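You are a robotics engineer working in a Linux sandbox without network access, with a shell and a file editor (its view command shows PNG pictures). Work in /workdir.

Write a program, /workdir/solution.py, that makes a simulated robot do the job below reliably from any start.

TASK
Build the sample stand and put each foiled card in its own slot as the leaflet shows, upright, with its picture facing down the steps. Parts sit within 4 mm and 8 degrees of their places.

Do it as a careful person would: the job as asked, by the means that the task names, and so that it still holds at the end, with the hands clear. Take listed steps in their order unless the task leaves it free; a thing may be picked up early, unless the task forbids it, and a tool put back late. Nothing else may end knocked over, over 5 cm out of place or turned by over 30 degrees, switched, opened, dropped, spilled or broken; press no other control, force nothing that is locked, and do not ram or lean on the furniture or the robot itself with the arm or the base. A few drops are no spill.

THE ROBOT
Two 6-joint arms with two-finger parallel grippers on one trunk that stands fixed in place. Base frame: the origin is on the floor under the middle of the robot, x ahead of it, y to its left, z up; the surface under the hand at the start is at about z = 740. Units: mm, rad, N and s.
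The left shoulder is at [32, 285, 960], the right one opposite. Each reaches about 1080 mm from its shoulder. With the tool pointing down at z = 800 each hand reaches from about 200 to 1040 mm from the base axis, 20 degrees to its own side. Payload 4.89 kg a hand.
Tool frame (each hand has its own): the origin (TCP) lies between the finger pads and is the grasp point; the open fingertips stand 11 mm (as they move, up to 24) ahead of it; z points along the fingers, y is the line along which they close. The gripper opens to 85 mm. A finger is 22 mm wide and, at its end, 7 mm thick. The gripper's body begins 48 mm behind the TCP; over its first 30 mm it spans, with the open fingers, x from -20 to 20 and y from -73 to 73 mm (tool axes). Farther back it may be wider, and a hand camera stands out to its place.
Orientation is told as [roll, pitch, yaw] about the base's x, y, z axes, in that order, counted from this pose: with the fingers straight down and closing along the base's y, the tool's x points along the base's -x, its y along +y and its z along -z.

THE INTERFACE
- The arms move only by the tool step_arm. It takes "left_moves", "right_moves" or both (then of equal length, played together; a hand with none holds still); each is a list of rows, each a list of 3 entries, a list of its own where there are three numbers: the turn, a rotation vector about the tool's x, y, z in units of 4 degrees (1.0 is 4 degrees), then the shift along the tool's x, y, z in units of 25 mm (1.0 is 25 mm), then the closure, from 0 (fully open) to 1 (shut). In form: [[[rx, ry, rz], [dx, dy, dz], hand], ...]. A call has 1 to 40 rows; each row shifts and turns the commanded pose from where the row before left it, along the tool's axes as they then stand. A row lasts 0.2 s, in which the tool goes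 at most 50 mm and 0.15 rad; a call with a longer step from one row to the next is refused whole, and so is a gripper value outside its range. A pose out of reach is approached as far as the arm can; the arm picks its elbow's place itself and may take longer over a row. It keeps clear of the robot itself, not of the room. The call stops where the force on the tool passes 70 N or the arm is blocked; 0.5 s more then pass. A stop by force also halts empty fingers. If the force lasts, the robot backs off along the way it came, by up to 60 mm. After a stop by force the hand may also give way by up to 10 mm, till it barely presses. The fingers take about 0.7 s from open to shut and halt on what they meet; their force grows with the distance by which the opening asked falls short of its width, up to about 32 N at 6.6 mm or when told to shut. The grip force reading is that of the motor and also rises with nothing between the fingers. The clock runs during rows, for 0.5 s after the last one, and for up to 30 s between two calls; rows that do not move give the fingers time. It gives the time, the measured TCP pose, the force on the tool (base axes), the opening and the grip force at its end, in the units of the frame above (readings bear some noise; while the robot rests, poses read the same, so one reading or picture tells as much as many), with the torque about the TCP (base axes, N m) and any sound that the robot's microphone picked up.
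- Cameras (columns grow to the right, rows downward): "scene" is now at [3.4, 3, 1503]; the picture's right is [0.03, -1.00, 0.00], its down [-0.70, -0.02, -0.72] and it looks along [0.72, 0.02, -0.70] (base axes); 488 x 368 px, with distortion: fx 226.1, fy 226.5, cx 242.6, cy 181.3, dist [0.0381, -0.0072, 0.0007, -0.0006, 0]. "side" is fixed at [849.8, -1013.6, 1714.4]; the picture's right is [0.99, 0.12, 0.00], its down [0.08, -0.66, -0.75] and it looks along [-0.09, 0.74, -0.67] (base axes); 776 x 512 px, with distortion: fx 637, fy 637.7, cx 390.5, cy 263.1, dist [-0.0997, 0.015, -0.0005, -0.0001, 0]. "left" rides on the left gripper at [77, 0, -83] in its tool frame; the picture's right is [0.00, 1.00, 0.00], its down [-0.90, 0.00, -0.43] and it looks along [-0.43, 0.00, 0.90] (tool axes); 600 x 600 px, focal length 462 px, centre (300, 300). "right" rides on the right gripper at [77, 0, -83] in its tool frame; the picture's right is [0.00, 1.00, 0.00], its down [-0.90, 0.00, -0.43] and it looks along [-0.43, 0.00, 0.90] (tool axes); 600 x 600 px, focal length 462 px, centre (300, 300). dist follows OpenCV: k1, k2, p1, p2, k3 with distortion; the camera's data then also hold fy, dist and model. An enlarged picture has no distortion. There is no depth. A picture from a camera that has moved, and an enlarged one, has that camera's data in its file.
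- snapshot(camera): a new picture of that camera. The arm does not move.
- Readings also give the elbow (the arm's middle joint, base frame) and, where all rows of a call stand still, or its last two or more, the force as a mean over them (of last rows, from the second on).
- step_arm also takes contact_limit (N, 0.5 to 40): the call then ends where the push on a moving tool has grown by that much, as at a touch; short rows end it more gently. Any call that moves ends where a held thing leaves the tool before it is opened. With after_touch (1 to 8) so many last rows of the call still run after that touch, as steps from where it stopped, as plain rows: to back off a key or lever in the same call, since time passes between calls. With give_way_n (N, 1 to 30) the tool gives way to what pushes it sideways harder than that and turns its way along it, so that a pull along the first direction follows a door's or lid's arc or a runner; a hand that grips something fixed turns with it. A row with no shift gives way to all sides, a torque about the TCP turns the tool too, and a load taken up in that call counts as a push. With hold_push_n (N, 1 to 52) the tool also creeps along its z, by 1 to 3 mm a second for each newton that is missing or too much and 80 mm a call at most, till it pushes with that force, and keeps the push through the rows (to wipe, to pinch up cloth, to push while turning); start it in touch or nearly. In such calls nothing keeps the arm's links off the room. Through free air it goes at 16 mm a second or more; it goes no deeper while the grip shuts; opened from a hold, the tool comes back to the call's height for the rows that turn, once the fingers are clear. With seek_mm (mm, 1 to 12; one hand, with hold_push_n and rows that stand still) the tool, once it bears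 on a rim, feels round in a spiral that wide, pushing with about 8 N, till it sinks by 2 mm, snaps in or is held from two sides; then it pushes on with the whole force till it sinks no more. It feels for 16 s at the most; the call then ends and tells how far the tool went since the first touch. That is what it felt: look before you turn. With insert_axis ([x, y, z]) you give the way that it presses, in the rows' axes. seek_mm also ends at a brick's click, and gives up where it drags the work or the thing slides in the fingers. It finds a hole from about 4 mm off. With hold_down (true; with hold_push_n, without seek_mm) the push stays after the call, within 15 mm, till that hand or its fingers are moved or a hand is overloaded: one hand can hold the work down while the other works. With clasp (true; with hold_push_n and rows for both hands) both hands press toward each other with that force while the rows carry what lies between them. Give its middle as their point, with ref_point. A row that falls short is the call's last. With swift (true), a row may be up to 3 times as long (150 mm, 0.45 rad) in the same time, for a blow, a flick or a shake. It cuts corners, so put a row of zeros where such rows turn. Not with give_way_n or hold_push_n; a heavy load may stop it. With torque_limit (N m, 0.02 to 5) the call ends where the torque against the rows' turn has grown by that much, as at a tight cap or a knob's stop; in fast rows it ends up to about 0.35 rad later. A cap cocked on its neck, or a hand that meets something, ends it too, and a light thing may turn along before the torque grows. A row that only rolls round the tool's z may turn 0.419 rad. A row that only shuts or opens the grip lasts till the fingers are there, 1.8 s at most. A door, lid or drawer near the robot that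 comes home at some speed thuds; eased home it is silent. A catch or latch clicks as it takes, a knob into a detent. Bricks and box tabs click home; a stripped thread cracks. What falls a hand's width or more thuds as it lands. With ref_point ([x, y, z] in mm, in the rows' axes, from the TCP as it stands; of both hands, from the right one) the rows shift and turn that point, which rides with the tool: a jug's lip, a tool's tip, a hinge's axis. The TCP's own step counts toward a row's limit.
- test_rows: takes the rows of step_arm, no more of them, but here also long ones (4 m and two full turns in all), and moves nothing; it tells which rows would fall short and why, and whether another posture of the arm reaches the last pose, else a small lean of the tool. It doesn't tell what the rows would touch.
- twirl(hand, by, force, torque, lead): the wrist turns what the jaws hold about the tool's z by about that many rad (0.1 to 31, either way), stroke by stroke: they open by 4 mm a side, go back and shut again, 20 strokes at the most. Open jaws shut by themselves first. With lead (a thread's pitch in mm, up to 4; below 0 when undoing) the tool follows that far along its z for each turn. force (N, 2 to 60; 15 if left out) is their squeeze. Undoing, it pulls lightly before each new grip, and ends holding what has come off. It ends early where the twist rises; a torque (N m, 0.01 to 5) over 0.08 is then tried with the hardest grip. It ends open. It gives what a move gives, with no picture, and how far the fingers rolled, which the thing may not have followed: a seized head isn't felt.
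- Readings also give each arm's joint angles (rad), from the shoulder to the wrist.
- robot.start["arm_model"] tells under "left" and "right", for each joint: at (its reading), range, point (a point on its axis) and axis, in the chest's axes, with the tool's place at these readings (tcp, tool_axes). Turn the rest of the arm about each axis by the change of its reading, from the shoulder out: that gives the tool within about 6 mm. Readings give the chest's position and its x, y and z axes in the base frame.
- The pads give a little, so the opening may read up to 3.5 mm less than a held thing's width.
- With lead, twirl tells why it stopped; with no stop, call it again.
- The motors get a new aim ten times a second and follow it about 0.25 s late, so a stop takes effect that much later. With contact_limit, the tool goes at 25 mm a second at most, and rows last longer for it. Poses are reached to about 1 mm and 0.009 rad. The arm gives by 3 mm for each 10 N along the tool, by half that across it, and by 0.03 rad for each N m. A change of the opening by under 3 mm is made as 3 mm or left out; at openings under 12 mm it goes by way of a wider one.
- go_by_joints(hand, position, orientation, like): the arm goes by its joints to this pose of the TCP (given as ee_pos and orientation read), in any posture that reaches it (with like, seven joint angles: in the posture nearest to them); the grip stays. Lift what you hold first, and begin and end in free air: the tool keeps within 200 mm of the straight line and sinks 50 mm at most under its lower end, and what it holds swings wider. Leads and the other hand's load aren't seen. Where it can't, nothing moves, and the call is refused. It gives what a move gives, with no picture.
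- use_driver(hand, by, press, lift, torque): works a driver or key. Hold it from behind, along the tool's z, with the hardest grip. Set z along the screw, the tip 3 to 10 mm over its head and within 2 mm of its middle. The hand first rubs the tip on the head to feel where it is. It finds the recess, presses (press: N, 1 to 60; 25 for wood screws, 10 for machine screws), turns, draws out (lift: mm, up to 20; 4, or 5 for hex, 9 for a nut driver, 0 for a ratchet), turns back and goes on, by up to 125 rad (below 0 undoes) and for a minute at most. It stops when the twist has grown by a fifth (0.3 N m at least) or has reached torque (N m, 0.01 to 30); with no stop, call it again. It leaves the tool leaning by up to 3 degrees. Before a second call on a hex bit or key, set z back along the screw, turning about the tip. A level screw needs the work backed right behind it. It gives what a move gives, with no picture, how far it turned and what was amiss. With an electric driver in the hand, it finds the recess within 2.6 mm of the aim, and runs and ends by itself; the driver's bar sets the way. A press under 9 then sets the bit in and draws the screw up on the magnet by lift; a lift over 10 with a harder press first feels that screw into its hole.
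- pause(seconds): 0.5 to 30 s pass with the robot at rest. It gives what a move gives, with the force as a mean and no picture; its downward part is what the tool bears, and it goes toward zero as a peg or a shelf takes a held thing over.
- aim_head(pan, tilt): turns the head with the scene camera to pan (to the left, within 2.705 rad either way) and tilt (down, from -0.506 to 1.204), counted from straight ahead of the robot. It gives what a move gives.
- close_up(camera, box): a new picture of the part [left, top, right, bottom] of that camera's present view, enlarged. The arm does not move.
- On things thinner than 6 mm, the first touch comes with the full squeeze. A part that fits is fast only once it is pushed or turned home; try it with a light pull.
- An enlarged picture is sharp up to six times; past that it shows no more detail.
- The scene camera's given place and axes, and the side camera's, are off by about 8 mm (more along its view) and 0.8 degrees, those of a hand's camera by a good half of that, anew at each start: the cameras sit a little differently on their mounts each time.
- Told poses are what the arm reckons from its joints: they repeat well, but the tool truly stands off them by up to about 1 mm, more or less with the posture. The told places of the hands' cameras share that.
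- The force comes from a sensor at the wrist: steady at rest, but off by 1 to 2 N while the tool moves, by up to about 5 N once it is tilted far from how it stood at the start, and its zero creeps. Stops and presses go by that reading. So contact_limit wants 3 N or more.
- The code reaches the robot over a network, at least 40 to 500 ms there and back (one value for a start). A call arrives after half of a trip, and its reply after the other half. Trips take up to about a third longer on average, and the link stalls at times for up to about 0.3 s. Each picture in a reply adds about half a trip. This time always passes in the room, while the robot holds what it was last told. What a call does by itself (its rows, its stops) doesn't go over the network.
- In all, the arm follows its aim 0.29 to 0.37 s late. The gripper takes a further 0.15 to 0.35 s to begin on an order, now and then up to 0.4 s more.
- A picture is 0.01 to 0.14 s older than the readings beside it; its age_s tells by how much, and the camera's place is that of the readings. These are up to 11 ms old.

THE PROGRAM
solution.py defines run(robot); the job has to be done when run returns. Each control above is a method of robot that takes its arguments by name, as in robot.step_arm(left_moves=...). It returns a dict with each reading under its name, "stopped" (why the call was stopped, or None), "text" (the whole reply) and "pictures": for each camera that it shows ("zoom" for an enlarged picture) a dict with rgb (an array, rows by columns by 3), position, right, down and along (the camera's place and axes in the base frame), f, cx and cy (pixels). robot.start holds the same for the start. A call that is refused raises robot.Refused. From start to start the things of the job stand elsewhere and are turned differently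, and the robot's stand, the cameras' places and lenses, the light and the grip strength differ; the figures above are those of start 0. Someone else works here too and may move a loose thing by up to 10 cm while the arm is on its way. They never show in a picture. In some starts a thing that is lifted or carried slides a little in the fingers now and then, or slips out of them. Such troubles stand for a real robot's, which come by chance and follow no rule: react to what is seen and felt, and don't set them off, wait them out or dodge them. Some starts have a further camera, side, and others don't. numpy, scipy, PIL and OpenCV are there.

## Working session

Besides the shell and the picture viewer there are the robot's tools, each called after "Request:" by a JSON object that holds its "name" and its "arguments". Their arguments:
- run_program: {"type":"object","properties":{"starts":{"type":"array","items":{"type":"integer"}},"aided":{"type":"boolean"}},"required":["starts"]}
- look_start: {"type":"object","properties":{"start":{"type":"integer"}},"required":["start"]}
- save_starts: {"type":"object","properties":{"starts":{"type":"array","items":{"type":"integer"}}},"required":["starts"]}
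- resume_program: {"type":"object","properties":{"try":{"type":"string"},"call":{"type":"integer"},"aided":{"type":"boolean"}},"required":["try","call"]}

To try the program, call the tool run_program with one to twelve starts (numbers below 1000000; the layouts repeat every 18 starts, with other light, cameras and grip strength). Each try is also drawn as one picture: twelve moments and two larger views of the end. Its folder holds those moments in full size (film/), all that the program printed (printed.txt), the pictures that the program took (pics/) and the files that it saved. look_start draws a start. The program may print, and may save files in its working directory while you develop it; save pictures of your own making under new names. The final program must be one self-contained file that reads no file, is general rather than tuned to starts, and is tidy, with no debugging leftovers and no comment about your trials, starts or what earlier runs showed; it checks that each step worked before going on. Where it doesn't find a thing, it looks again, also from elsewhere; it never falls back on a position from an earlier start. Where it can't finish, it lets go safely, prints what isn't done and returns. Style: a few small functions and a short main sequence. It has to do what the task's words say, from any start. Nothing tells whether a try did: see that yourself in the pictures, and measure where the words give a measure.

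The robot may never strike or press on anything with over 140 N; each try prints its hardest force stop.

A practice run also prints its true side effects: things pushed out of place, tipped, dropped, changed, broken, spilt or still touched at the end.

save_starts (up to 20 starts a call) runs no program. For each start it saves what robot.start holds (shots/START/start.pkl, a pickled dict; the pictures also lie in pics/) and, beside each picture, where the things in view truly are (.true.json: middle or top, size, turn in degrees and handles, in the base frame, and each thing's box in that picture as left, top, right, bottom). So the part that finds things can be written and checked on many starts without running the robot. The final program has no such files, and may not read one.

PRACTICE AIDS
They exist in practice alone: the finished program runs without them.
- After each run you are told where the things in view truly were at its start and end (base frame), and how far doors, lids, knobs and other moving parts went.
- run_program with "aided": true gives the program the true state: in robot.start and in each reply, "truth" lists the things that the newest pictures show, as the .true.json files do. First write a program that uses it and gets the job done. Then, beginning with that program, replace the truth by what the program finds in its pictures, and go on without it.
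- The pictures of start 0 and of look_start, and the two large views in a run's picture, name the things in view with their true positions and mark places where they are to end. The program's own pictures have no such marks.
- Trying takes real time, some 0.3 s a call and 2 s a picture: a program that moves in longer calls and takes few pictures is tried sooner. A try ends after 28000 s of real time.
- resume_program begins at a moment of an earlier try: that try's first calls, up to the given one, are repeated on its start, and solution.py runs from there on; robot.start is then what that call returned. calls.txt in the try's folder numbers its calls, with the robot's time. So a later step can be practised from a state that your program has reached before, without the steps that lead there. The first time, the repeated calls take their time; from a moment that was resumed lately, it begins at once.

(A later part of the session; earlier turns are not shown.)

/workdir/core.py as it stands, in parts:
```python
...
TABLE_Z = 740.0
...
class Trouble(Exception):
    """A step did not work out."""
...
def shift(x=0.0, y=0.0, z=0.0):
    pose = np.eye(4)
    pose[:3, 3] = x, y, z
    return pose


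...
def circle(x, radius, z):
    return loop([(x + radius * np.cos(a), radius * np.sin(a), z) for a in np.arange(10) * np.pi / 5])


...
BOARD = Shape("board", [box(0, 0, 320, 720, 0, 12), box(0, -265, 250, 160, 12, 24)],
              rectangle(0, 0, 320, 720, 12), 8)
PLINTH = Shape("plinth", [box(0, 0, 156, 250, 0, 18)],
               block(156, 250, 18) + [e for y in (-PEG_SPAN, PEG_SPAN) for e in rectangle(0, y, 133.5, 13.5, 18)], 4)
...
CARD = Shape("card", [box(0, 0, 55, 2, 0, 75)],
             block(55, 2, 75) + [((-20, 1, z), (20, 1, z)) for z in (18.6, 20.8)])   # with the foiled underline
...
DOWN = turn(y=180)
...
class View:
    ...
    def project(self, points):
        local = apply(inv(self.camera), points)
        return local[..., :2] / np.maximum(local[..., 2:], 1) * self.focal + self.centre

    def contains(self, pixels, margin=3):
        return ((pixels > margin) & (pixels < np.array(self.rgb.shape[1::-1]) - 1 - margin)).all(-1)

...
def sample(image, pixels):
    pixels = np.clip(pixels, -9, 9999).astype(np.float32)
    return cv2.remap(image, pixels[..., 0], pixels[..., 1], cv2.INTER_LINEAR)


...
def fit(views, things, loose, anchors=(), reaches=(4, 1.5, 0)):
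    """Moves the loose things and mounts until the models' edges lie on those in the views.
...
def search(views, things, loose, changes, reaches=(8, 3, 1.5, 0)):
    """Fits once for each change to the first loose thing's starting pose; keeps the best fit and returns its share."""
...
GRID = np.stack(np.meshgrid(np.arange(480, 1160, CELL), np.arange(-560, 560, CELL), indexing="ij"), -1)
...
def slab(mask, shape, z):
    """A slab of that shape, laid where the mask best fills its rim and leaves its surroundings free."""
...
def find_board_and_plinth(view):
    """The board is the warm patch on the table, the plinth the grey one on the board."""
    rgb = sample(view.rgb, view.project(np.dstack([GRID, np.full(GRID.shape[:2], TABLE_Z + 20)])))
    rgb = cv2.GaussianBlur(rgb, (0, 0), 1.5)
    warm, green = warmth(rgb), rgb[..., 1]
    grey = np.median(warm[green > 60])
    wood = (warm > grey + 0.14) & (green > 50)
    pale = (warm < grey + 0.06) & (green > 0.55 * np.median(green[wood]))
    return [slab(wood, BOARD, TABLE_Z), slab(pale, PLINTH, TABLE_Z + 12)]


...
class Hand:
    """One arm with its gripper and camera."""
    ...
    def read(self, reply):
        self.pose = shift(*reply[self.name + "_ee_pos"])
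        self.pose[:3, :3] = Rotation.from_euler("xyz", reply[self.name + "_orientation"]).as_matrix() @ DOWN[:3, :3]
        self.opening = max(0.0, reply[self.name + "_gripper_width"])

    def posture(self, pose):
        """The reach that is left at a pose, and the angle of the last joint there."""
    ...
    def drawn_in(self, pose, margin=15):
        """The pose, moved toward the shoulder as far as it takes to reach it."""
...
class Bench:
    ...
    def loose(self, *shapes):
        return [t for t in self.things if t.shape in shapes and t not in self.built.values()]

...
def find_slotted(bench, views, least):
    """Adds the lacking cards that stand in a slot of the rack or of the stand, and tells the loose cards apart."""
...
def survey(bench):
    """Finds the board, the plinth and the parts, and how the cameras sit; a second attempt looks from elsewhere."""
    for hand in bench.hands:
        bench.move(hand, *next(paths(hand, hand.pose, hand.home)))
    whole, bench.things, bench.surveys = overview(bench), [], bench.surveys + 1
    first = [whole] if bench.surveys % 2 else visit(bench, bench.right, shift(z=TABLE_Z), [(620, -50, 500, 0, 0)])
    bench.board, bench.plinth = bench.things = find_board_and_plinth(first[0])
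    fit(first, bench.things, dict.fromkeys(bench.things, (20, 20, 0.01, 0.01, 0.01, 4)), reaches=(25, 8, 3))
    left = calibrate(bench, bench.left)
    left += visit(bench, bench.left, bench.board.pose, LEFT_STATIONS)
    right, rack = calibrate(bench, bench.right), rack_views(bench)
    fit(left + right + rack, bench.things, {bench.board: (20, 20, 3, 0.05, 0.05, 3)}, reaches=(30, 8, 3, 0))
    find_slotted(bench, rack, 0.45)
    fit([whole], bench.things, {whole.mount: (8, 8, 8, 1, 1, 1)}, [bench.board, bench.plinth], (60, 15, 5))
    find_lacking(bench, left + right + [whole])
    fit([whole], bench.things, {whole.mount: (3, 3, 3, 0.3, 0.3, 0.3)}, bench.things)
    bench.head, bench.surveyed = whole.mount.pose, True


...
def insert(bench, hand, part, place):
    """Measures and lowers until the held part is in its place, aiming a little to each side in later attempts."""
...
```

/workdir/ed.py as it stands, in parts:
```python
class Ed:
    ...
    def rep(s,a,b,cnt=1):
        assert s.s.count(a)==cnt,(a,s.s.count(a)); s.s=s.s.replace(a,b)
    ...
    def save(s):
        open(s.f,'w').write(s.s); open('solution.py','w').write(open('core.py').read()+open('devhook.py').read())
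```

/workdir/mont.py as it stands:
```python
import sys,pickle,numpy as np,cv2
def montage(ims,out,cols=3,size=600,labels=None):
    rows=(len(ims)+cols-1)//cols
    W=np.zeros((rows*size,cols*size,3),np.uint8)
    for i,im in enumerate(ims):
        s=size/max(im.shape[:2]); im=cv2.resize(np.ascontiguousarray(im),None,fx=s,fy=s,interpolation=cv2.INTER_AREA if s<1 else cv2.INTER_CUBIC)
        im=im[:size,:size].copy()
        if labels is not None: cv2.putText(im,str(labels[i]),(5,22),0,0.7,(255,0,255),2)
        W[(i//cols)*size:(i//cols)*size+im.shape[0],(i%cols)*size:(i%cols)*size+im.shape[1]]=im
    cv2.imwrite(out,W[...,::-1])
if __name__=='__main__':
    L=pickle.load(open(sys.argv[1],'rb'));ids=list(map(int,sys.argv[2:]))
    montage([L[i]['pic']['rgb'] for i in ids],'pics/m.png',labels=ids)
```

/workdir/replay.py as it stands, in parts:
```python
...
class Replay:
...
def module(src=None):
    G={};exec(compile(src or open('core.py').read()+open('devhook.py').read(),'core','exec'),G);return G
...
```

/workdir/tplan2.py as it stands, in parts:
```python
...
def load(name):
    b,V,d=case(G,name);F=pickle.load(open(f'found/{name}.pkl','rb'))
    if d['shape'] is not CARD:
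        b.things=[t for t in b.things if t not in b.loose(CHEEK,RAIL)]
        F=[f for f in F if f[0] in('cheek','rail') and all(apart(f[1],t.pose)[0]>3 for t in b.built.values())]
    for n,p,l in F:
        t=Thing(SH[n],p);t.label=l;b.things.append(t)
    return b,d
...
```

```bash
cd /workdir && cat devhook.py ed.py exp_hand.py brief.py tsurv2.py
```

```text
# ================= development harness (not part of the final program) =================
import pickle as _pickle, time as _time, traceback as _tb
np.set_printoptions(precision=2, suppress=True, linewidth=170)
class _Rec:
    def __init__(s, robot):
        s._r = robot; s.start = robot.start; s.Refused = robot.Refused; s.log = [('start', {}, s._strip(robot.start))]
    def _strip(s, r):
        r = dict(r)
        if 'pictures' in r:
            r['pictures'] = {c: {**p, 'rgb': cv2.imencode('.png', np.ascontiguousarray(p['rgb']), [cv2.IMWRITE_PNG_COMPRESSION, 1])[1]} for c, p in r['pictures'].items()}
        return r
    def __getattr__(s, name):
        f = getattr(s._r, name)
        def call(**k):
            r = f(**k); s.log.append((name, k, s._strip(r)))
            if r.get('stopped'): print('   #%d STOP' % (len(s.log) - 1), r['stopped'].replace('the force on the tool changed by as much as was asked', 'touch').split('; the commanded')[0])
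            for line in r['text'].splitlines():
                if any(w in line.lower() for w in ('sound', 'heard', 'thud', 'click', 'seek', 'felt')): print('   #%d' % (len(s.log) - 1), line)
            return r
        return call
def _p(pose):
    return '%s %s' % (pose[:3, 3], Rotation.from_matrix(pose[:3, :3]).as_euler('xyz', degrees=True))
_fit = fit; _cur = [None]; _FITHOOK = [None]
_quiet = [0]
_search = search
def search(views, things, loose, *a, **k):
    thing = next(iter(loose)); before = thing.pose; _quiet[0] += 1
    try: out = _search(views, things, loose, *a, **k)
    finally: _quiet[0] -= 1
    d = inv(before @ thing.pivot) @ thing.pose @ thing.pivot
    print('   #%d search(%d views) %s%s %.2f d=%s' % (len(_cur[0].log) - 1 if _cur[0] else -1, len(views), thing.shape.name, '*' if thing.holder else '', out, ' '.join('%.2f' % v for v in np.r_[d[:3, 3], spin_of(d)])))
    if _FITHOOK[0]: _FITHOOK[0](views, things, {thing: None}, (), {thing: out})
    return out
_seated = seated
def seated(bench, place, part):
    middle = shift(z=part.shape.size[2] / 2); out = _seated(bench, place, part); d = apart(part.pose @ middle, seat(bench, place) @ middle)
    if d[0] < 20: print('   SEATED', describe(place), out, '%.2f mm %.2f deg' % d, (part.pose @ middle)[:3, 3])
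    return out
_turn_to_marks = turn_to_marks
def turn_to_marks(views, part, things):
    before = part.pose; _turn_to_marks(views, part, things)
    if apart(before, part.pose)[1] > 1 and part in things[:-1]: print('   FLIPPED', part.shape.name, part.label, spin_of(inv(before) @ part.pose))
def fit(views, things, loose, anchors=(), *a, **k):
    if _quiet[0]: return _fit(views, things, loose, anchors, *a, **k)
    before = {t: t.pose for t in loose}
    out = _fit(views, things, loose, anchors, *a, **k)
    txt = []
    for t in loose:
        d = inv(before[t] @ t.pivot) @ t.pose @ t.pivot
        txt.append('%s%s %.2f d=%s' % (t.shape.name if t.shape else 'cam', '*' if t.holder else '', out.get(t, 0), ' '.join('%.2f' % v for v in np.r_[d[:3, 3], spin_of(d)])))
    if len(txt) > 5: txt = txt[:1] + [' '.join('%.2f' % v for v in out.values())]
    print('   #%d fit(%d views)' % (len(_cur[0].log) - 1 if _cur[0] else -1, len(views)), ' | '.join(txt))
    if _FITHOOK[0]: _FITHOOK[0](views, things, loose, anchors, out)
    return out
_survey = survey
def survey(bench):
    _survey(bench)
    if isinstance(bench.robot, _Rec): cv2.imwrite('leaflet.png', bench.watch(apply(bench.board.pose, (260, -110, 170)), 330).rgb[..., ::-1].astype(np.uint8))
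    else:
        n = len(bench.robot.log)
        if bench.robot.all[n][0] == 'close_up': bench.robot.close_up()
    for h in bench.hands: print('SURVEY mount', h.name, _p(inv(HAND_CAMERA) @ h.mount.pose))
    print('SURVEY head', _p(bench.head))
    for t in bench.things: print('SURVEY', t.shape.name, t.label, _p(t.pose))
_look_again = look_again
def look_again(bench):
    _look_again(bench)
    for t in bench.loose(CHEEK, RAIL, CARD): print('AGAIN', t.shape.name, t.label, apply(t.pose, t.shape.middle), 'normal', t.pose[:3, 1], 'up', t.pose[:3, 2])
    print('AGAIN lacking', [l or s.name for s, l in lacking(bench)], 'built', len(bench.built))
def _h(hold): return 'tips %s dir %s' % (np.round(apply(hold, (0, 0, 24))), hold[:3, 2])
_pick = pick
def pick(bench, part, hand, hold, tool):
    print('PLAN', part.shape.name, part.label, part.pose[:3, 3], hand.name, 'tool z', tool[:3, 2], 'x', tool[:3, 0], _h(hold), 'spare %.0f' % hand.spare(tool))
    _pick(bench, part, hand, hold, tool)
_scoop = scoop
def scoop(bench, part, hand, hold, tool):
    print('PLAN', part.shape.name, part.label, 'SCOOP', hand.name, 'tool z', tool[:3, 2], 'x', tool[:3, 0], _h(hold), 'spare %.0f' % hand.spare(tool), tool[:3, 3])
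    _scoop(bench, part, hand, hold, tool)
_slide = slide
def slide(bench, card):
    a = _p(card.pose @ shift(*CARD.middle)); out = _slide(bench, card); print('SLID', out, a, '->', _p(card.pose @ shift(*CARD.middle)), 'up', card.pose[:3, 2])
    return out
_hand_over = hand_over
def hand_over(bench, part, taker, hold):
    print('HANDOVER from', _h(inv(part.pose)), 'to', taker.name, _h(hold))
    _hand_over(bench, part, taker, hold)
_feel = Bench.feel
def feel(self, hand, pose, *a, **k):
    z0 = hand.pose[:3, 3]; out = _feel(self, hand, pose, *a, **k); r = [l[2] for l in _cur[0].log if l[0] == 'step_arm'][-1]
    print('   #%d feel went %s left %.2f F %s T %s' % (len(_cur[0].log) - 1, hand.pose[:3, 3] - z0, out, r[hand.name + '_contact_force'], r[hand.name + '_torque']), _miss())
    return out
Bench.feel = feel
_grip = Bench.grip
def grip(self, hand, opening):
    _grip(self, hand, opening); r = [l[2] for l in _cur[0].log if l[0] == 'step_arm'][-1]
    print('   #%d grip %.0f -> %.1f  %.1f N  F %s' % (len(_cur[0].log) - 1, opening, hand.opening, r[hand.name + '_gripper_force'], r[hand.name + '_contact_force']))
Bench.grip = grip
_nudged = nudged
def nudged(hand, part, goal):
    feet = [(x * min(part.shape.size[0] / 2, PEG_SPAN), 0, 0) for x in (-1, 1)]
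    _last[:] = hand, part, goal, feet
    return _nudged(hand, part, goal)
_last = []
def _miss():
    if not _last or not _last[1].holder: return ''
    hand, part, goal, feet = _last
    m = apply(inv(goal) @ part.world(), feet) - feet
    return 'miss %.2f | %.2f %.2f' % (m[0, 0], m[0, 1], m[1, 1])
_run = run
def run(robot):
    rec = _cur[0] = _Rec(robot); t0 = _time.process_time()
    try: _run(rec)
    except Exception: print(_tb.format_exc())
    finally:
        print('\n' * 3 + ' ' * 2000 + '\ncpu', round(_time.process_time() - t0, 1), 'calls', len(rec.log))
        _pickle.dump(rec.log, open('log.pkl', 'wb'))
class Ed:
    def __init__(s,f='core.py'): s.f=f; s.s=open(f).read()
    def rep(s,a,b,cnt=1):
        assert s.s.count(a)==cnt,(a,s.s.count(a)); s.s=s.s.replace(a,b)
    def between(s,a,b,new):
        i=s.s.index(a); j=s.s.index(b,i) if b else len(s.s); s.s=s.s[:i]+new+s.s[j:]
    def save(s):
        open(s.f,'w').write(s.s); open('solution.py','w').write(open('core.py').read()+open('devhook.py').read())

_sv = survey
def build(bench):
    bench.surveys = 1
    _sv(bench)
    park(bench, *bench.hands)
import sys,re
for run in sys.argv[1:]:
    L=open('runs/'+run+'/printed.txt').read().splitlines();out=[]
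    for l in L:
        if l.startswith('PLAN'):
            m=re.search(r'PLAN (\w+).*(left|right) tool z \[(.*?)\]',l)
            out.append('|%s:%s'%(m[1][:2],m[2][0]) if m else '|none')
        elif re.search(r'search\(2 views\) \w+\*',l):
            m=re.search(r'#(\d+).*\* (\S+) d=(.*)',l);d=list(map(float,m[3].split()))
            out.append(m[2][1:]+('(#%s %.0f,%.0f,%.0f)'%(m[1],d[0],d[2],d[4]) if max(map(abs,d))>2.5 else ''))
        elif 'Setback' in l or 'Traceback' in l or 'thud' in l or 'Not done' in l: out.append('\n  !!'+l[:130]+'\n')
        elif 'SEATED' in l and 'False' in l: out.append('\n  '+l+'\n')
        elif 'is built' in l: out.append('DONE')
    print('==',run,' '.join(out))
import sys,io,contextlib,re,time
from replay import *
cv2.setNumThreads(1)
for run in sys.argv[1:]:
    G=module(open('core.py').read());rb=Replay(load(run));L=[];idf=G['identify']
    def ident(*a):
        o=idf(*a);L.append('%s%02.0f'%(a[2].name[0:1],100*o[1]));return o
    G['identify']=ident;b=G['Bench'](rb);t0=time.time()
    try:G['survey'](b)
    except End:print('END')
    except G['Trouble'] as t:print('TROUBLE',t)
    ref=[]
    for l in open(glob.glob(f'runs/{run}*/printed.txt')[0]):
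        m=re.match(r'SURVEY (cheek|rail|card) (.*?) \[(.*?)\] \[(.*?)\]',l)
        if m: ref.append((m[1],m[2],np.array(m[3].split(),float),np.array(m[4].split(),float)))
    out=[]
    for t in b.things[2:]:
        r=min([q for q in ref if q[0]==t.shape.name and q[1]==str(t.label)],key=lambda q:np.linalg.norm(q[2]-t.pose[:3,3]));e=np.linalg.norm(r[2]-t.pose[:3,3])
        if t.shape.name!='card' or e>1: out.append('%s %.1f%s'%(t.shape.name[:2],e,'' if G['level'](b,t) else ' TILT %s %s'%(G['spin_of'](np.linalg.inv(G['upright'](b,t.pose))@t.pose).round(),r[3])))
    print(run,'%.0fs'%(time.time()-t0),' '.join(L),'|',' '.join(out),'LACK' if G['lacking'](b) else '',flush=True)
```

```bash
cd /workdir && cat replay.py show.py; ls runs | tail -8; head -40 runs/036_start1001/printed.txt | cut -c1-200
```

```text
"""replay.py RUN [fit numbers to draw]: runs core.py on the recorded replies"""
import sys,pickle,glob,numpy as np,cv2
from mont import montage
class End(BaseException): pass
def load(run):
    log=pickle.load(open(glob.glob(f'runs/{run}*/log.pkl')[0],'rb'))
    return log
def dec(r):
    r=dict(r)
    if 'pictures' in r: r['pictures']={c:{**p,'rgb':cv2.imdecode(p['rgb'],1)} for c,p in r['pictures'].items()}
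    return r
class Replay:
    Refused=ValueError
    def __init__(s,log,stop=10**9): s.all=log;s.log=[log[0]];s.start=dec(log[0][2]);s.stop=stop
    def __getattr__(s,name):
        def call(**k):
            i=len(s.log)
            if i>=len(s.all) or i>s.stop or s.all[i][0]!=name: print('replay ends at',i,name);raise End
            s.log.append(s.all[i]);return dec(s.all[i][2])
        return call
def module(src=None):
    G={};exec(compile(src or open('core.py').read()+open('devhook.py').read(),'core','exec'),G);return G
def overlay(G,view,things,show=None,k=1.5):
    im=cv2.resize(view.rgb.astype(np.uint8),None,fx=k,fy=k,interpolation=cv2.INTER_CUBIC)
    sight=G['clear_edges'](view,things)
    for t in things:
        if len(sight[t])==0 or (show is not None and t not in show):continue
        _,px,_=G['edge_lines'](view,t,sight[t]);m=G['match_edges'](view,t,sight[t],0)
        ok=set(m[0][abs(G['edge_terms'](view,t,m,[])[0])<1])
        for i,u in zip(sight[t],px):
            cv2.circle(im,tuple((((u+.5)*k-.5)*16).astype(int).tolist()),14,(0,255,0) if i in ok else (255,0,0),-1,cv2.LINE_AA,4)
    return im
if __name__=='__main__':
    own='-own' in sys.argv
    args=[a for a in sys.argv[1:] if a!='-own']
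    G=module(open(glob.glob(f'runs/{args[0]}*/solution.py')[0]).read() if own else None);want=list(map(int,args[1:]));ims={}
    rb=Replay(load(args[0]),max(want) if want else 10**9);G['_cur'][0]=rb
    def hook(views,things,loose,anchors,out):
        n=len(rb.log)-1
        if n in want: ims[n]=[overlay(G,v,things,list(out)) for v in views]
    G['_FITHOOK'][0]=hook
    try:G['_run'](rb)
    except End:pass
    finally:
        if ims: montage([i for n in ims for i in ims[n]],'pics/m.png',min(3,sum(map(len,ims.values()))),660,[n for n in ims for i in ims[n]])
"""show.py RUN n n n : raw pictures of these calls"""
import sys
from replay import *
log=load(sys.argv[1]);ids=list(map(int,sys.argv[2:]))
if not ids: ids=[i for i,l in enumerate(log) if i and 'pictures' in l[2] and l[2]['pictures']]
ims=[list(dec(log[i][2])['pictures'].values())[0]['rgb'] for i in ids]
c=min(len(ims),4 if len(ims)>6 else 3 if len(ims)>4 else 2)
montage(ims,'pics/m.png',c,{1:1000,2:900,3:660,4:500}[c],ids)
031_start2021
032_start2018
033_start2021
034_start3020
035_start2022
036_start0
036_start1001
036_start3020
   #5 fit(1 views) board 0.53 d=4.30 6.83 -0.00 0.00 -0.00 -1.09 | plinth 0.92 d=-2.14 -1.82 -0.00 -0.00 0.00 0.23
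   #12 search(3 views) plinth 0.92 d=-0.48 4.28 0.00 0.00 0.00 -0.57
   #12 search(3 views) plinth 0.91 d=-0.03 -0.04 0.00 0.00 0.00 -0.05
   #12 fit(3 views) plinth 0.93 d=0.29 0.34 0.77 -0.00 -0.00 0.37 | cam 0.00 d=-0.69 -0.50 -0.49 -0.13 0.11 -0.36
   #23 search(3 views) plinth 0.96 d=-0.84 0.68 -0.00 0.00 0.00 0.45
   #23 search(3 views) plinth 0.96 d=-0.06 0.07 -0.00 0.00 0.00 0.07
   #23 fit(3 views) plinth 0.96 d=0.37 -0.33 -1.19 0.01 0.00 -0.44 | cam 0.00 d=0.14 -1.21 1.27 -0.13 -0.03 0.45
   #27 fit(10 views) board 0.58 d=1.36 0.08 0.35 0.06 0.00 -0.36
   #27 fit(2 views) card 0.58 d=3.75 0.86 0.15 0.28 0.10 0.13 | 0.58 0.50 0.47 0.46 0.26 0.22 0.15 0.17 0.33 0.05
   #27 fit(1 views) cam 0.00 d=-0.94 -4.74 -2.88 0.53 0.67 0.02
   #27 search(9 views) card 0.28 d=-2.52 5.28 -1.15 -3.65 1.79 -6.32
   #27 search(9 views) card 0.41 d=-8.43 -1.18 -0.36 -1.50 0.52 1.63
   #27 search(9 views) card 0.46 d=7.89 -6.22 3.94 1.73 -2.38 -4.88
   #27 search(9 views) card 0.46 d=0.04 -3.49 0.42 -0.38 -0.85 7.33
   #27 search(9 views) card 0.56 d=-13.44 -0.90 3.05 1.85 0.92 4.64
   #27 search(9 views) card 0.46 d=-2.45 -0.21 -1.59 -0.05 -0.08 1.74
   #27 search(9 views) card 0.64 d=2.62 7.31 -3.43 -0.96 2.05 -5.60
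   #27 search(9 views) card 0.65 d=0.11 -1.83 0.33 0.38 0.24 3.86
   #27 search(9 views) card 0.63 d=-2.26 2.23 -12.27 3.98 3.50 0.14
   #27 search(9 views) card 0.63 d=0.22 0.37 -0.08 0.64 -0.29 0.15
   #27 search(9 views) card 0.29 d=8.57 -0.29 -3.41 1.63 3.26 -3.86
   #27 search(9 views) card 0.37 d=-17.29 -0.10 -0.17 -0.20 -6.89 0.42
   #27 search(9 views) card 0.63 d=-1.59 -0.97 3.27 1.18 0.81 -0.18
   #27 search(9 views) card 0.66 d=-0.35 -0.29 0.16 -0.43 0.02 0.37
   #27 search(9 views) card 0.44 d=2.73 2.79 -8.20 2.48 1.70 -3.80
   #27 search(9 views) card 0.49 d=-1.18 0.55 -5.26 -0.62 0.47 2.07
   #27 search(9 views) card 0.37 d=-6.30 5.03 6.18 -3.31 -0.99 -3.16
   #27 search(9 views) card 0.40 d=0.11 -0.97 0.51 1.32 -0.58 -2.66
   #27 search(9 views) card 0.47 d=5.17 -9.80 6.35 4.93 -0.40 -4.39
   #27 search(9 views) card 0.48 d=0.41 0.42 0.09 1.54 -1.17 -5.38
   #27 search(9 views) card 0.47 d=-5.40 6.98 -3.17 -0.94 0.03 -7.25
   #27 search(9 views) card 0.50 d=-0.25 0.59 -0.02 -0.37 -0.05 -1.27
   #27 search(9 views) card 0.49 d=-4.94 -7.08 -4.68 -2.17 2.08 -2.84
   #27 search(9 views) card 0.47 d=-0.48 -0.81 -0.15 0.72 -1.34 -2.94
   #27 search(9 views) card 0.43 d=4.55 -5.93 -5.13 4.30 -2.81 -3.81
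   #27 search(9 views) card 0.49 d=0.06 -2.39 -0.56 -4.02 -0.38 -4.11
   #27 search(9 views) card 0.33 d=6.88 0.53 -5.75 -0.20 -1.42 -1.32
   #27 search(9 views) card 0.41 d=-0.23 -1.67 -0.64 -0.82 -0.48 1.29
   #27 search(9 views) card 0.46 d=-2.30 -0.92 3.44 -0.31 4.76 0.68
   #27 search(9 views) card 0.54 d=0.25 0.05 -3.29 -0.29 -0.44 0.35
```

```bash
cd /workdir && python3 show.py 036_start1001 5 && grep -h "board" runs/0{12,24}_*/printed.txt | grep "fit(" | cut -c1-150 | head -40
```

```text
   #3 fit(1 views) board 0.60 d=4.73 5.96 -0.00 0.00 0.00 0.25 | plinth 0.99 d=-8.65 0.62 -0.00 0.00 -0.00 -1.08
   #24 fit(10 views) board 0.89 d=9.65 -1.63 -0.63 0.02 -0.01 0.05
   #3 fit(1 views) board 0.35 d=3.07 6.64 -0.00 0.00 0.00 -0.04 | plinth 0.62 d=-5.47 3.99 0.00 0.00 -0.00 0.08
   #24 fit(10 views) board 0.76 d=5.59 13.83 0.15 0.05 -0.01 -0.06
   #3 fit(1 views) board 0.68 d=4.83 6.05 0.00 0.00 0.00 0.20 | plinth 0.99 d=-9.60 0.83 0.00 0.00 -0.00 -1.39
   #24 fit(10 views) board 0.85 d=10.37 -0.12 -0.73 -0.03 -0.03 -0.12
   #3 fit(1 views) board 0.63 d=4.87 7.76 -0.00 0.00 0.00 -0.45 | plinth 1.00 d=-9.22 0.64 -0.00 0.00 -0.00 -0.29
   #24 fit(10 views) board 0.81 d=9.94 -1.40 -0.36 0.01 -0.02 0.11
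   #3 fit(1 views) board 0.58 d=4.85 5.80 0.00 0.00 -0.00 -0.25 | plinth 0.99 d=-8.00 0.47 -0.00 -0.00 0.00 -0.22
   #24 fit(10 views) board 0.84 d=6.94 0.91 -0.36 0.02 0.01 -0.04
   #3 fit(1 views) board 0.58 d=3.54 6.20 -0.00 0.00 0.00 0.01 | plinth 0.62 d=-12.39 3.08 0.00 -0.00 -0.00 -0.00
   #24 fit(10 views) board 0.85 d=12.12 -9.23 -0.97 -0.04 0.01 -0.03
   #3 fit(1 views) board 0.66 d=4.71 7.68 -0.00 0.00 -0.00 -0.23 | plinth 0.98 d=-6.66 1.08 -0.00 0.00 0.00 -0.12
   #24 fit(10 views) board 0.80 d=7.06 1.33 -0.91 -0.00 0.01 -0.00
   #3 fit(1 views) board 0.65 d=5.84 7.19 0.00 0.00 -0.00 -0.48 | plinth 0.82 d=-8.22 1.09 -0.00 0.00 0.00 -0.36
   #24 fit(10 views) board 0.73 d=5.65 5.37 -0.17 0.06 0.00 0.06
   #3 fit(1 views) board 0.60 d=12.65 6.10 0.00 0.00 0.00 0.06 | plinth 0.99 d=-9.57 0.06 0.00 0.00 0.00 -0.22
   #24 fit(10 views) board 0.79 d=1.97 0.20 -0.68 -0.02 -0.01 -0.40
   #3 fit(1 views) board 0.63 d=6.58 -0.22 0.00 0.00 -0.00 -0.61 | plinth 0.98 d=-7.61 0.09 -0.00 0.00 0.00 -0.57
   #24 fit(10 views) board 0.75 d=8.21 1.10 0.07 0.06 0.01 -0.18
   #3 fit(1 views) board 0.58 d=4.86 9.19 0.00 0.00 -0.00 0.06 | plinth 0.93 d=-7.96 -0.32 -0.00 0.00 0.00 0.16
   #24 fit(10 views) board 0.70 d=6.77 2.28 -1.22 -0.05 0.03 0.11
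   #3 fit(1 views) board 0.62 d=5.60 5.91 0.00 0.00 -0.00 0.93 | plinth 0.94 d=-8.06 0.82 -0.00 0.00 0.00 -0.65
   #24 fit(10 views) board 0.58 d=6.03 1.97 -1.68 -0.11 -0.01 0.19
   #3 fit(1 views) board 0.56 d=1.78 5.73 -0.00 -0.00 0.00 -0.41 | plinth 0.97 d=-11.10 3.99 0.00 -0.00 -0.00 -0.61
   #24 fit(10 views) board 0.60 d=14.14 -6.22 -0.92 0.07 -0.02 -0.51
   #3 fit(1 views) board 0.57 d=2.73 8.19 -0.00 -0.00 -0.00 0.33 | plinth 0.77 d=-7.48 0.49 -0.00 0.00 0.00 0.37
   #24 fit(10 views) board 0.72 d=5.52 6.18 -0.49 -0.03 -0.00 0.07
   #3 fit(1 views) board 0.43 d=-6.42 8.16 0.00 0.00 -0.00 -0.51 | plinth 0.54 d=-6.56 -1.76 -0.00 0.00 0.00 -0.32
   #24 fit(10 views) board 0.75 d=15.67 5.81 -0.54 0.00 -0.01 0.11
   #3 fit(1 views) board 0.68 d=3.92 6.68 0.00 0.00 -0.00 0.15 | plinth 1.00 d=-7.64 1.54 -0.00 -0.00 0.00 0.05
   #24 fit(10 views) board 0.81 d=7.83 0.67 -0.11 0.02 0.00 -0.01
```

View /workdir/pics/m.png

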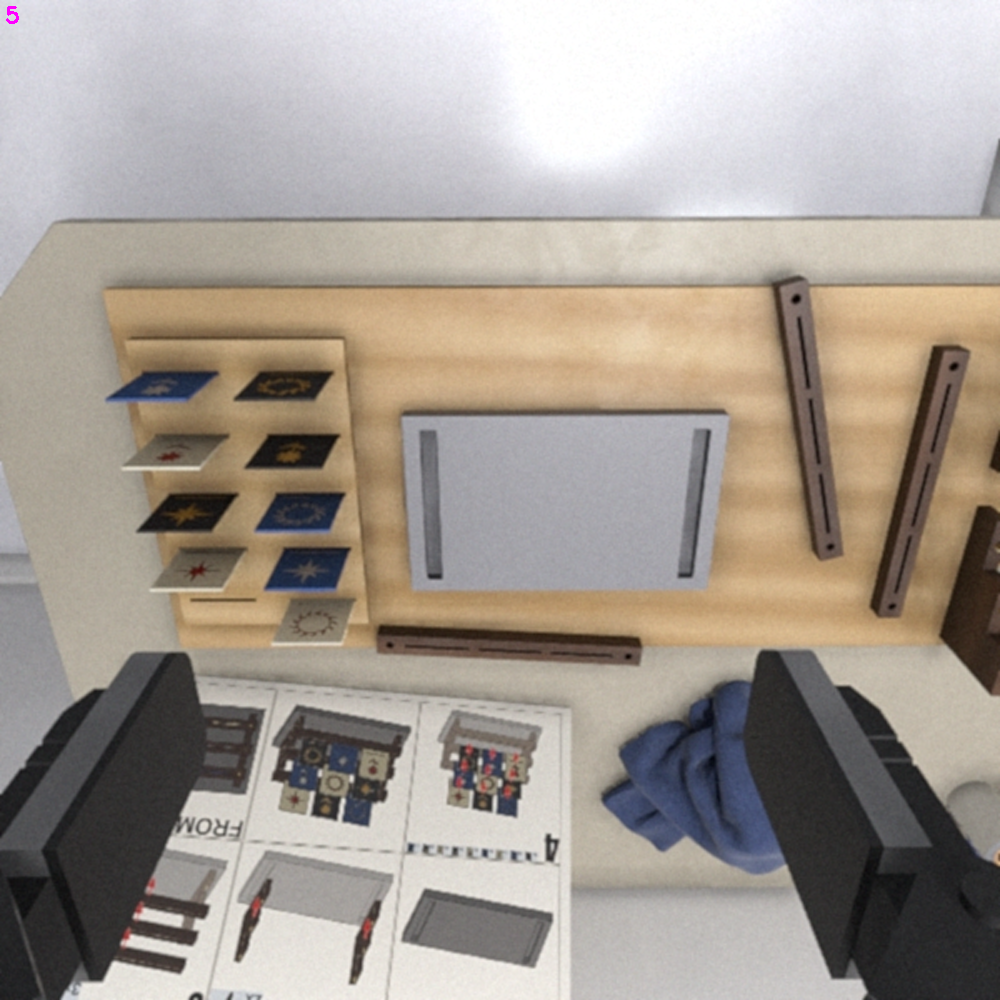

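```bash
cd /workdir && grep -h "#2[47] fit(2 views) card" runs/0{12,24,36}_*/printed.txt | sed 's/.*| //' ; cat > /tmp/t.py <<'E'
import sys; sys.path.insert(0,'/workdir')
import pickle,numpy as np
from core import *
st=pickle.load(open('shots/0/start.pkl','rb'))
h=Hand(st,'right')
for s in [(620,-50,500),(560,0,580),(520,0,620),(500,20,640)]:
    p=shift(z=TABLE_Z)@shift(*s)@DOWN
    print(s,h.posture(p),h.drawn_in(p,25)[:3,3])
E
python3 /tmp/t.py; ls shots | head -30 | tr '\n' ' '; grep -h "SURVEY board" runs/0{10,11,12,24}_*/printed.txt | cut -c1-80
```

```text
0.76 0.91 0.91 0.77 0.90 0.91 0.86 0.78 0.73 0.33
0.87 0.87 0.84 0.78 0.93 0.81 0.70 0.90 0.91 0.29
0.88 0.95 0.75 0.74 0.94 0.90 0.82 0.82 0.72 0.03
0.88 0.87 0.84 0.95 0.90 0.95 0.86 0.97 0.95 0.19
0.88 0.90 0.94 0.74 0.95 0.91 0.92 0.79 0.90 0.33
0.76 0.85 0.97 0.96 0.92 0.88 0.92 0.78 0.85 0.24
0.80 0.92 0.93 0.95 0.89 0.91 0.79 0.88 0.92 0.20
0.91 0.96 0.97 0.81 0.96 0.90 0.77 0.73 0.85 0.18
0.89 0.84 0.86 0.89 0.92 0.91 0.81 0.75 0.75 0.15
0.91 0.88 0.89 0.82 0.96 0.89 0.78 0.94 0.94 0.13
0.88 0.91 0.96 0.92 0.89 0.89 0.79 0.86 0.85 0.12
0.70 0.74 0.95 0.91 0.80 0.80 0.79 0.98 0.93 0.05
0.90 0.79 0.96 0.81 0.90 0.79 0.84 0.95 0.88 0.25
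0.85 0.78 0.78 0.89 0.73 0.74 0.58 0.66 0.61 0.14
0.94 0.95 0.96 0.92 0.90 0.83 0.87 0.89 0.96 0.22
0.91 0.89 0.87 0.79 0.90 0.95 0.78 0.76 0.75 0.23
0.88 0.82 0.96 0.78 0.91 0.87 0.76 0.97 0.78 0.37
0.58 0.50 0.47 0.46 0.26 0.22 0.15 0.17 0.33 0.05
0.46 0.50 0.52 0.55 0.13 0.23 0.16 0.22 0.21 0.15
(620, -50, 500) (np.float64(52.07900758269693), np.float64(22.55434248733604)) [ 620.  -50. 1240.]
(560, 0, 580) (np.float64(7.90106043777655), np.float64(28.823220075677536)) [ 537.03111663  -19.29845581 1320.        ]
(520, 0, 620) (np.float64(-2.8431442466987846), np.float64(30.641214703752315)) [ 483.07972209  -33.71784511 1360.        ]
(500, 20, 640) (np.float64(-18.198999224299996), np.float64(33.23123988708288)) [ 446.97301755  -33.03903404 1380.        ]
0 1 10 1000 1001 1002 1003 1004 1005 1006 1007 11 12 13 14 15 16 17 2 3 4 5 6 7 8 9 SURVEY board None [853.71 -75.34 738.69] [-0.01  0.05 -0.34]
SURVEY board None [802.87  25.01 739.64] [ 0.03 -0.   -0.06]
SURVEY board None [853.16 -75.36 739.78] [-0.05  0.04  0.04]
SURVEY board None [852.7  -25.09 738.91] [ 0.03  0.03 -0.02]
SURVEY board None [803.09 -75.47 739.47] [-0.    0.02 -0.05]
SURVEY board None [802.53 -25.17 739.24] [-0.05  0.02  0.05]
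SURVEY board None [803.2  -25.32 738.34] [ 0.01  0.03 -0.2 ]
SURVEY board None [802.93 -25.27 739.22] [ 0.01  0.03 -0.05]
SURVEY board None [852.76 -75.1  738.7 ] [-0.03  0.02 -0.1 ]
SURVEY board None [853.15 -75.46 739.74] [-0.06  0.02  0.04]
SURVEY board None [802.61 -25.05 739.03] [-0.04  0.02  0.06]
SURVEY board None [802.55 -24.86 739.36] [ 0.01  0.11 -0.05]
SURVEY board None [802.91 -25.18 739.27] [0.   0.02 0.06]
SURVEY board None [802.81 -24.72 739.15] [ 0.03  0.01 -0.04]
SURVEY board None [802.72  24.79 739.02] [ 0.04 -0.   -0.13]
SURVEY board None [852.93 -24.77 739.26] [-0.03 -0.01  0.  ]
SURVEY board None [803.19 -25.22 739.56] [ 0.01  0.01 -0.01]
SURVEY board None [803.09  75.02 739.26] [ 0.03  0.03 -0.01]
SURVEY board None [803.24 -25.1  739.72] [-0.03  0.02 -0.01]
SURVEY board None [803.1  -74.84 739.19] [ 0.01  0.02 -0.01]
SURVEY board None [802.81 -24.86 739.48] [ 0.05  0.02 -0.  ]
SURVEY board None [802.99 -24.92 739.43] [-0.02  0.   -0.06]
SURVEY board None [802.66 -25.54 738.96] [ 0.05  0.02 -0.2 ]
SURVEY board None [852.89 -25.11 739.33] [-0.06  0.04  0.09]
SURVEY board None [803.09 -25.01 739.4 ] [-0.11  0.    0.13]
SURVEY board None [852.55 -74.61 738.55] [ 0.08 -0.   -0.19]
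SURVEY board None [803.06  24.97 739.57] [-0.02  0.03 -0.  ]
SURVEY board None [852.67 -25.46 739.1 ] [-0.01  0.02 -0.05]
SURVEY board None [803.62 -25.5  739.48] [ 0.02  0.01 -0.02]
```

```bash
cd /workdir && python3 - <<'E'
from ed import Ed
e=Ed()
e.rep('''    """The board is the warm patch on the table, the plinth the grey one on the board."""
    rgb = sample(view.rgb, view.project(np.dstack([GRID, np.full(GRID.shape[:2], TABLE_Z + 20)])))
    rgb = cv2.GaussianBlur(rgb, (0, 0), 1.5)
''','''    """The board is the warm patch on the table, the plinth the grey one on the board."""
    pixels = view.project(np.dstack([GRID, np.full(GRID.shape[:2], TABLE_Z + 20)]))
    rgb = cv2.GaussianBlur(sample(view.rgb, pixels), (0, 0), 1.5)
''')
e.rep('''    return [slab(wood, BOARD, TABLE_Z), slab(pale, PLINTH, TABLE_Z + 12)]
''','''    return [slab(np.where(view.contains(pixels), wood, 0.5), BOARD, TABLE_Z), slab(pale, PLINTH, TABLE_Z + 12)]
''')
e.rep('''    find_slotted(bench, rack, 0.45)
''','''    find_slotted(bench, rack, 0.45)
    if len(bench.loose(CARD)) < 6:
        raise Trouble("the rack of cards was not recognised")
''')
e.save()
E
cat > thand.py <<'E'
import sys
from replay import *
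cv2.setNumThreads(1)
for run in sys.argv[1:]:
    G=module(open('core.py').read());rb=Replay(load(run));b=G['Bench'](rb);b.surveys=1 if run.startswith('036') else 0
    try:G['survey'](b)
    except End:print('END')
    except G['Trouble'] as t:print('TROUBLE',t)
    print(run,[t.pose[:3,3].round(1) for t in b.things[:2]],'lacking',G['lacking'](b),flush=True)
E
python3 thand.py 036_start1001 036_start3020 036_start0
```

```text
TROUBLE the rack of cards was not recognised
036_start1001 [array([803.3, -10.5, 739.9]), array([813.1,   5.2, 751.6])] lacking [(<Shape object at 0x7fd6a36d4410>, None), (<Shape object at 0x7fd6a36d4410>, None), (<Shape object at 0x7fd6a44f22c0>, None), (<Shape object at 0x7fd6a44f22c0>, None), (<Shape object at 0x7fd6a44f22c0>, None), (<Shape object at 0x7fd6a44f23f0>, ('blue', 'star')), (<Shape object at 0x7fd6a44f23f0>, ('black', 'wreath')), (<Shape object at 0x7fd6a44f23f0>, ('blue', 'flower')), (<Shape object at 0x7fd6a44f23f0>, ('blue', 'wreath')), (<Shape object at 0x7fd6a44f23f0>, ('black', 'flower'))]
TROUBLE the rack of cards was not recognised
036_start3020 [array([852.3, -61.6, 739.3]), array([863.2, -45.1, 751.5])] lacking [(<Shape object at 0x7fd6a36d5950>, None), (<Shape object at 0x7fd6a36d5950>, None), (<Shape object at 0x7fd6a44f3e10>, None), (<Shape object at 0x7fd6a44f3e10>, None), (<Shape object at 0x7fd6a44f3e10>, None), (<Shape object at 0x7fd6a44f3ce0>, ('blue', 'star')), (<Shape object at 0x7fd6a44f3ce0>, ('black', 'wreath')), (<Shape object at 0x7fd6a44f3ce0>, ('blue', 'flower')), (<Shape object at 0x7fd6a44f3ce0>, ('blue', 'wreath')), (<Shape object at 0x7fd6a44f3ce0>, ('black', 'flower'))]
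036_start0 [array([803.2, -24.6, 739.7]), array([813.3, -45. , 751.6])] lacking []
```

```bash
cd /workdir && cat > thand2.py <<'E'
import sys
from replay import *
cv2.setNumThreads(1)
ims=[]
for run in sys.argv[1:]:
    G=module(open('core.py').read());rb=Replay(load(run));b=G['Bench'](rb);b.surveys=1 if run.startswith('036') else 0
    sl=G['slab']
    def slab(mask,shape,z):
        t=sl(mask,shape,z);print(run,shape.name,t.pose[:3,3],G['heading'](t.pose[:2,0]))
        im=cv2.cvtColor((mask*255).astype(np.uint8),cv2.COLOR_GRAY2RGB)
        for p in G['apply'](t.pose,shape.points): cv2.circle(im,(int((p[1]+560)/2),int((p[0]-480)/2)),1,(255,0,0))
        if shape.name=='board':ims.append(im)
        return t
    G['slab']=slab
    def cal(*a): raise End
    G['calibrate']=cal
    try:G['survey'](b)
    except End:print([t.pose[:3,3].round(1) for t in b.things[:2]])
montage(ims,'pics/m.png',2,560,sys.argv[1:])
E
python3 thand2.py 036_start1001 036_start3020 036_start0 024_start3020
```

```text
036_start1001 board [798.58343171 -22.56835401 740.        ] 1.5000000000000002
036_start1001 plinth [816.   2. 752.] 0.0
[array([802.7, -15.6, 740. ]), array([8.139e+02, 2.000e-01, 7.520e+02])]
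036_start3020 board [841.5114095  -57.45658588 740.        ] 1.5000000000000002
036_start3020 plinth [862. -38. 752.] 0.0
[array([848.7, -53. , 740. ]), array([859.3, -37.6, 752. ])]
036_start0 board [794.48009462 -18.67443251 740.        ] 1.5000000000000002
036_start0 plinth [814. -44. 752.] 0.0
[array([799.4, -23.5, 740. ]), array([811.1, -43.4, 752. ])]
024_start3020 board [810. -48. 740.] 0.0
024_start3020 plinth [836. -52. 752.] 0.0
[array([803.6, -39.8, 740. ]), array([829.4, -53.8, 752. ])]
```

View /workdir/pics/m.png

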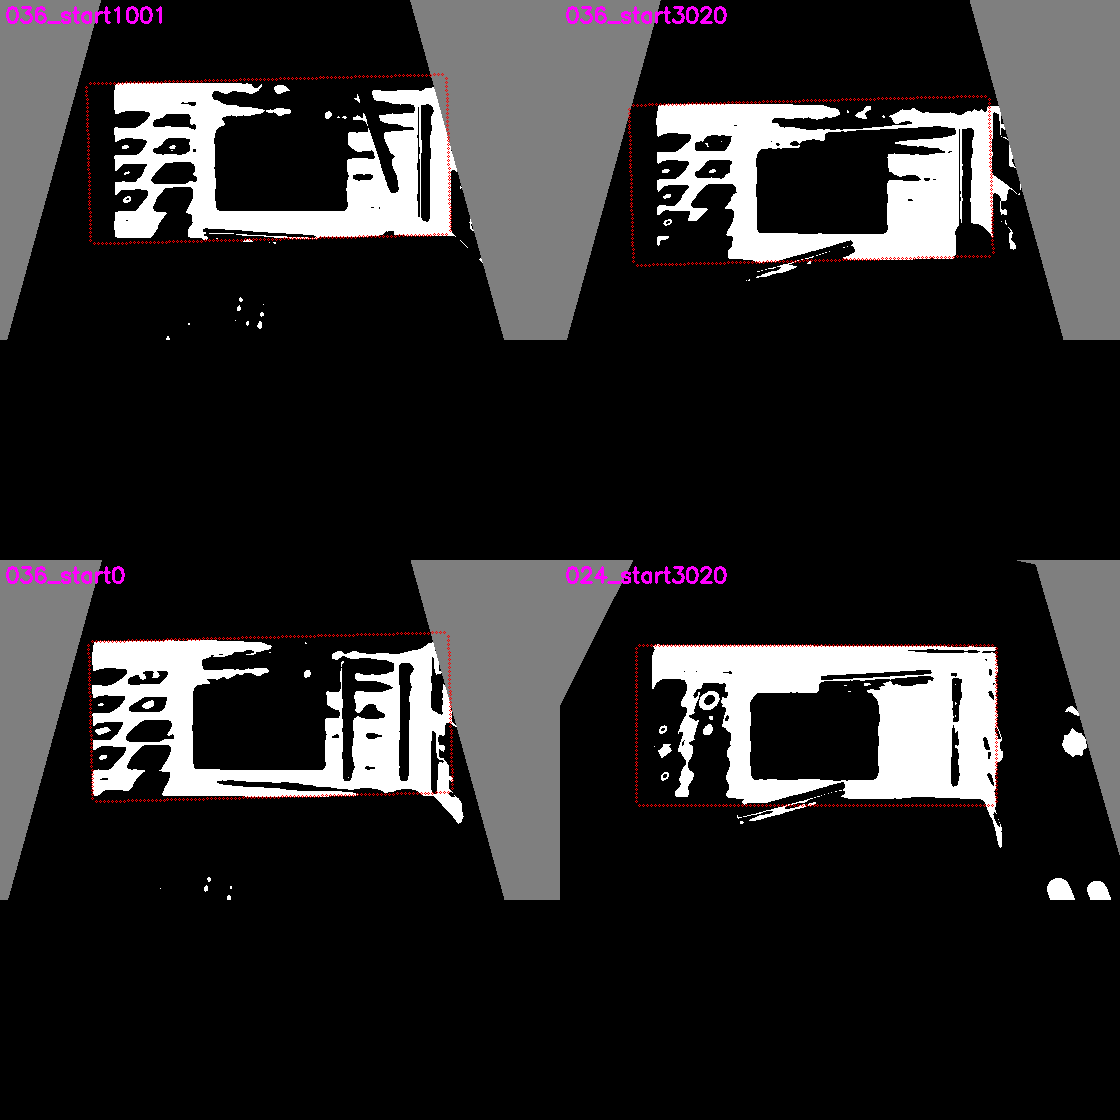

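```bash
cd /workdir && python3 - <<'E'
from ed import Ed
e=Ed()
e.rep('''    pixels = view.project(np.dstack([GRID, np.full(GRID.shape[:2], TABLE_Z + 20)]))
    rgb = cv2.GaussianBlur(sample(view.rgb, pixels), (0, 0), 1.5)
''','''    rgb = sample(view.rgb, view.project(np.dstack([GRID, np.full(GRID.shape[:2], TABLE_Z + 20)])))
    rgb = cv2.GaussianBlur(rgb, (0, 0), 1.5)
''')
e.rep('''    return [slab(np.where(view.contains(pixels), wood, 0.5), BOARD, TABLE_Z), slab(pale, PLINTH, TABLE_Z + 12)]
''','''    return [slab(wood, BOARD, TABLE_Z), slab(pale, PLINTH, TABLE_Z + 12)]
''')
e.rep('''    fit(left + right + rack, bench.things, {bench.board: (20, 20, 3, 0.05, 0.05, 3)}, reaches=(30, 8, 3, 0))
''','''    search(left + right + rack, bench.things, {bench.board: (20, 20, 3, 0.05, 0.05, 3)},
           [shift(y=y) for y in (0, -30, 30, -60, 60)], (25, 8, 3, 0))
''')
e.save()
E
sed -i "s/'lacking',G\['lacking'\](b)/'lacking',len(G['lacking'](b))/" thand.py
time python3 thand.py 036_start1001 036_start3020 036_start0 & (time python3 thand.py $(ls runs | grep -E '^024_')) ; wait
```

```text
024_start3008 [array([852.9, -25.1, 739.3]), array([863.3, -44.9, 752.5])] lacking 0
036_start1001 [array([803.3,  25.1, 739.9]), array([813.1,   5.2, 751.6])] lacking 0
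036_start3020 [array([852.4, -25.2, 739.2]), array([863.2, -45.1, 751.5])] lacking 0
036_start0 [array([803.2, -24.6, 739.7]), array([813.3, -45. , 751.6])] lacking 0
024_start3014 [array([803.1, -25. , 739.4]), array([813.8, -44.7, 753.1])] lacking 1
Still running in the background as job /tmp/bash_jobs.1000/5d32cb11dd3e (pid 8514).
real	5m43.398s
user	5m10.074s
sys	0m2.799s
```

```bash
cd /workdir && cat /tmp/bash_jobs.1000/5d32cb11dd3e/stdout; grep -E "^SURVEY|cpu|Setback" runs/024_start3014/printed.txt | cut -c1-120; grep -h "^cpu" runs/024*/printed.txt; top -bn1 | head -12
```

```text
024_start3008 [array([852.9, -25.1, 739.3]), array([863.3, -44.9, 752.5])] lacking 0
036_start1001 [array([803.3,  25.1, 739.9]), array([813.1,   5.2, 751.6])] lacking 0
036_start3020 [array([852.4, -25.2, 739.2]), array([863.2, -45.1, 751.5])] lacking 0
036_start0 [array([803.2, -24.6, 739.7]), array([813.3, -45. , 751.6])] lacking 0
024_start3014 [array([803.1, -25. , 739.4]), array([813.8, -44.7, 753.1])] lacking 1
SURVEY mount left [ 3.04  2.79 -4.13] [0.04 0.03 0.35]
SURVEY mount right [-1.71 -0.59  9.9 ] [0.37 0.1  0.14]
SURVEY head [ 2.67  2.72 -3.16] [0.44 0.9  0.3 ]
SURVEY board None [803.09 -25.01 739.4 ] [-0.11  0.    0.13]
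SURVEY plinth None [813.77 -44.72 753.08] [ 0.    0.01 -0.13]
SURVEY card ('black', 'star') [ 803.67 -333.08  751.54] [ 0.27 -0.02 90.07]
SURVEY card ('blue', 'wreath') [ 803.38 -246.94  751.55] [ 0.58  0.17 90.01]
SURVEY card ('cream', 'star') [ 855.57 -333.44  751.95] [-0.97  0.23 89.74]
SURVEY card ('blue', 'star') [ 854.06 -246.77  751.72] [ 0.45  0.05 90.08]
SURVEY card ('blue', 'flower') [ 703.28 -333.04  753.1 ] [ 0.04  0.1  90.06]
SURVEY card ('cream', 'wreath') [ 904.59 -247.19  752.25] [-1.08  0.06 90.58]
SURVEY card ('cream', 'flower') [ 754.07 -333.45  752.9 ] [-0.36  0.28 89.61]
SURVEY card ('black', 'flower') [ 752.35 -247.15  752.81] [ 0.8   0.31 89.42]
SURVEY card ('black', 'wreath') [ 701.93 -247.22  752.5 ] [ 1.59  0.29 90.32]
SURVEY rail None [810.13 201.03 752.86] [ -0.14  -0.04 158.49]
SURVEY rail None [666.7  -75.51 753.14] [ -0.06  -0.13 -69.61]
SURVEY cheek None [719.18 305.06 752.41] [ 0.09 -0.01 -0.01]
SURVEY cheek None [885.68 305.13 752.07] [0.17 0.01 0.22]
Setback: the rail of step 3 is not in sight or out of reach.
Setback: the rail is not where it was.
cpu 223.9 calls 443
cpu 77.1 calls 341
cpu 223.9 calls 443
cpu 169.4 calls 342
cpu 155.4 calls 527
cpu 182.7 calls 446
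cpu 77.8 calls 340
top - 17:11:19 up 11:00,  0 users,  load average: 1.38, 1.62, 1.44
Tasks: 84 total, 2 running, 82 sleep, 0 d-sleep, 0 stopped, 0 zombie
%Cpu(s): 48.9 us,  4.4 sy,  0.0 ni, 40.0 id,  0.0 wa,  0.0 hi,  2.2 si,  4.4 st 
MiB Mem :   3984.7 total,   3130.5 free,    600.9 used,    487.3 buff/cache     
MiB Swap:      0.0 total,      0.0 free,      0.0 used.   3383.9 avail Mem 

  PID USER      PR  NI    VIRT    RES    SHR S  %CPU  %MEM     TIME+ COMMAND
 8524 agent     20   0  711672 319012  57696 R 101.9   7.8  10:07.60 python3.13
  440 root      20   0   25732  20120   5640 S   4.9   0.5   4:33.98 python3.13
    1 root      10 -10   66804  14348   9956 S   0.0   0.4   2:34.20 process_a+
    2 root      20   0       0      0      0 S   0.0   0.0   0:00.01 kthreadd
    3 root      20   0       0      0      0 S   0.0   0.0   0:00.00 pool_work+
```

```bash
cd /workdir && kill -- -$(cat /tmp/bash_jobs.1000/5d32cb11dd3e/pid); python3 - <<'E'
from ed import Ed
e=Ed()
e.rep('''[shift(y=y) for y in (0, -30, 30, -60, 60)], (25, 8, 3, 0))''','''[shift(y=y) for y in (0, -35, 35)], (25, 8, 3, 0))''')
e.save()
E
python3 - <<'E'
import glob,cv2,numpy as np
from mont import montage
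fs=sorted(glob.glob('runs/*/leaflet.png'));print(len(fs))
fs=fs[::max(1,len(fs)//12)][:12]
montage([cv2.imread(f)[...,::-1] for f in fs],'pics/m.png',4,480,[f.split('/')[1] for f in fs])
E
```

```text
32
```

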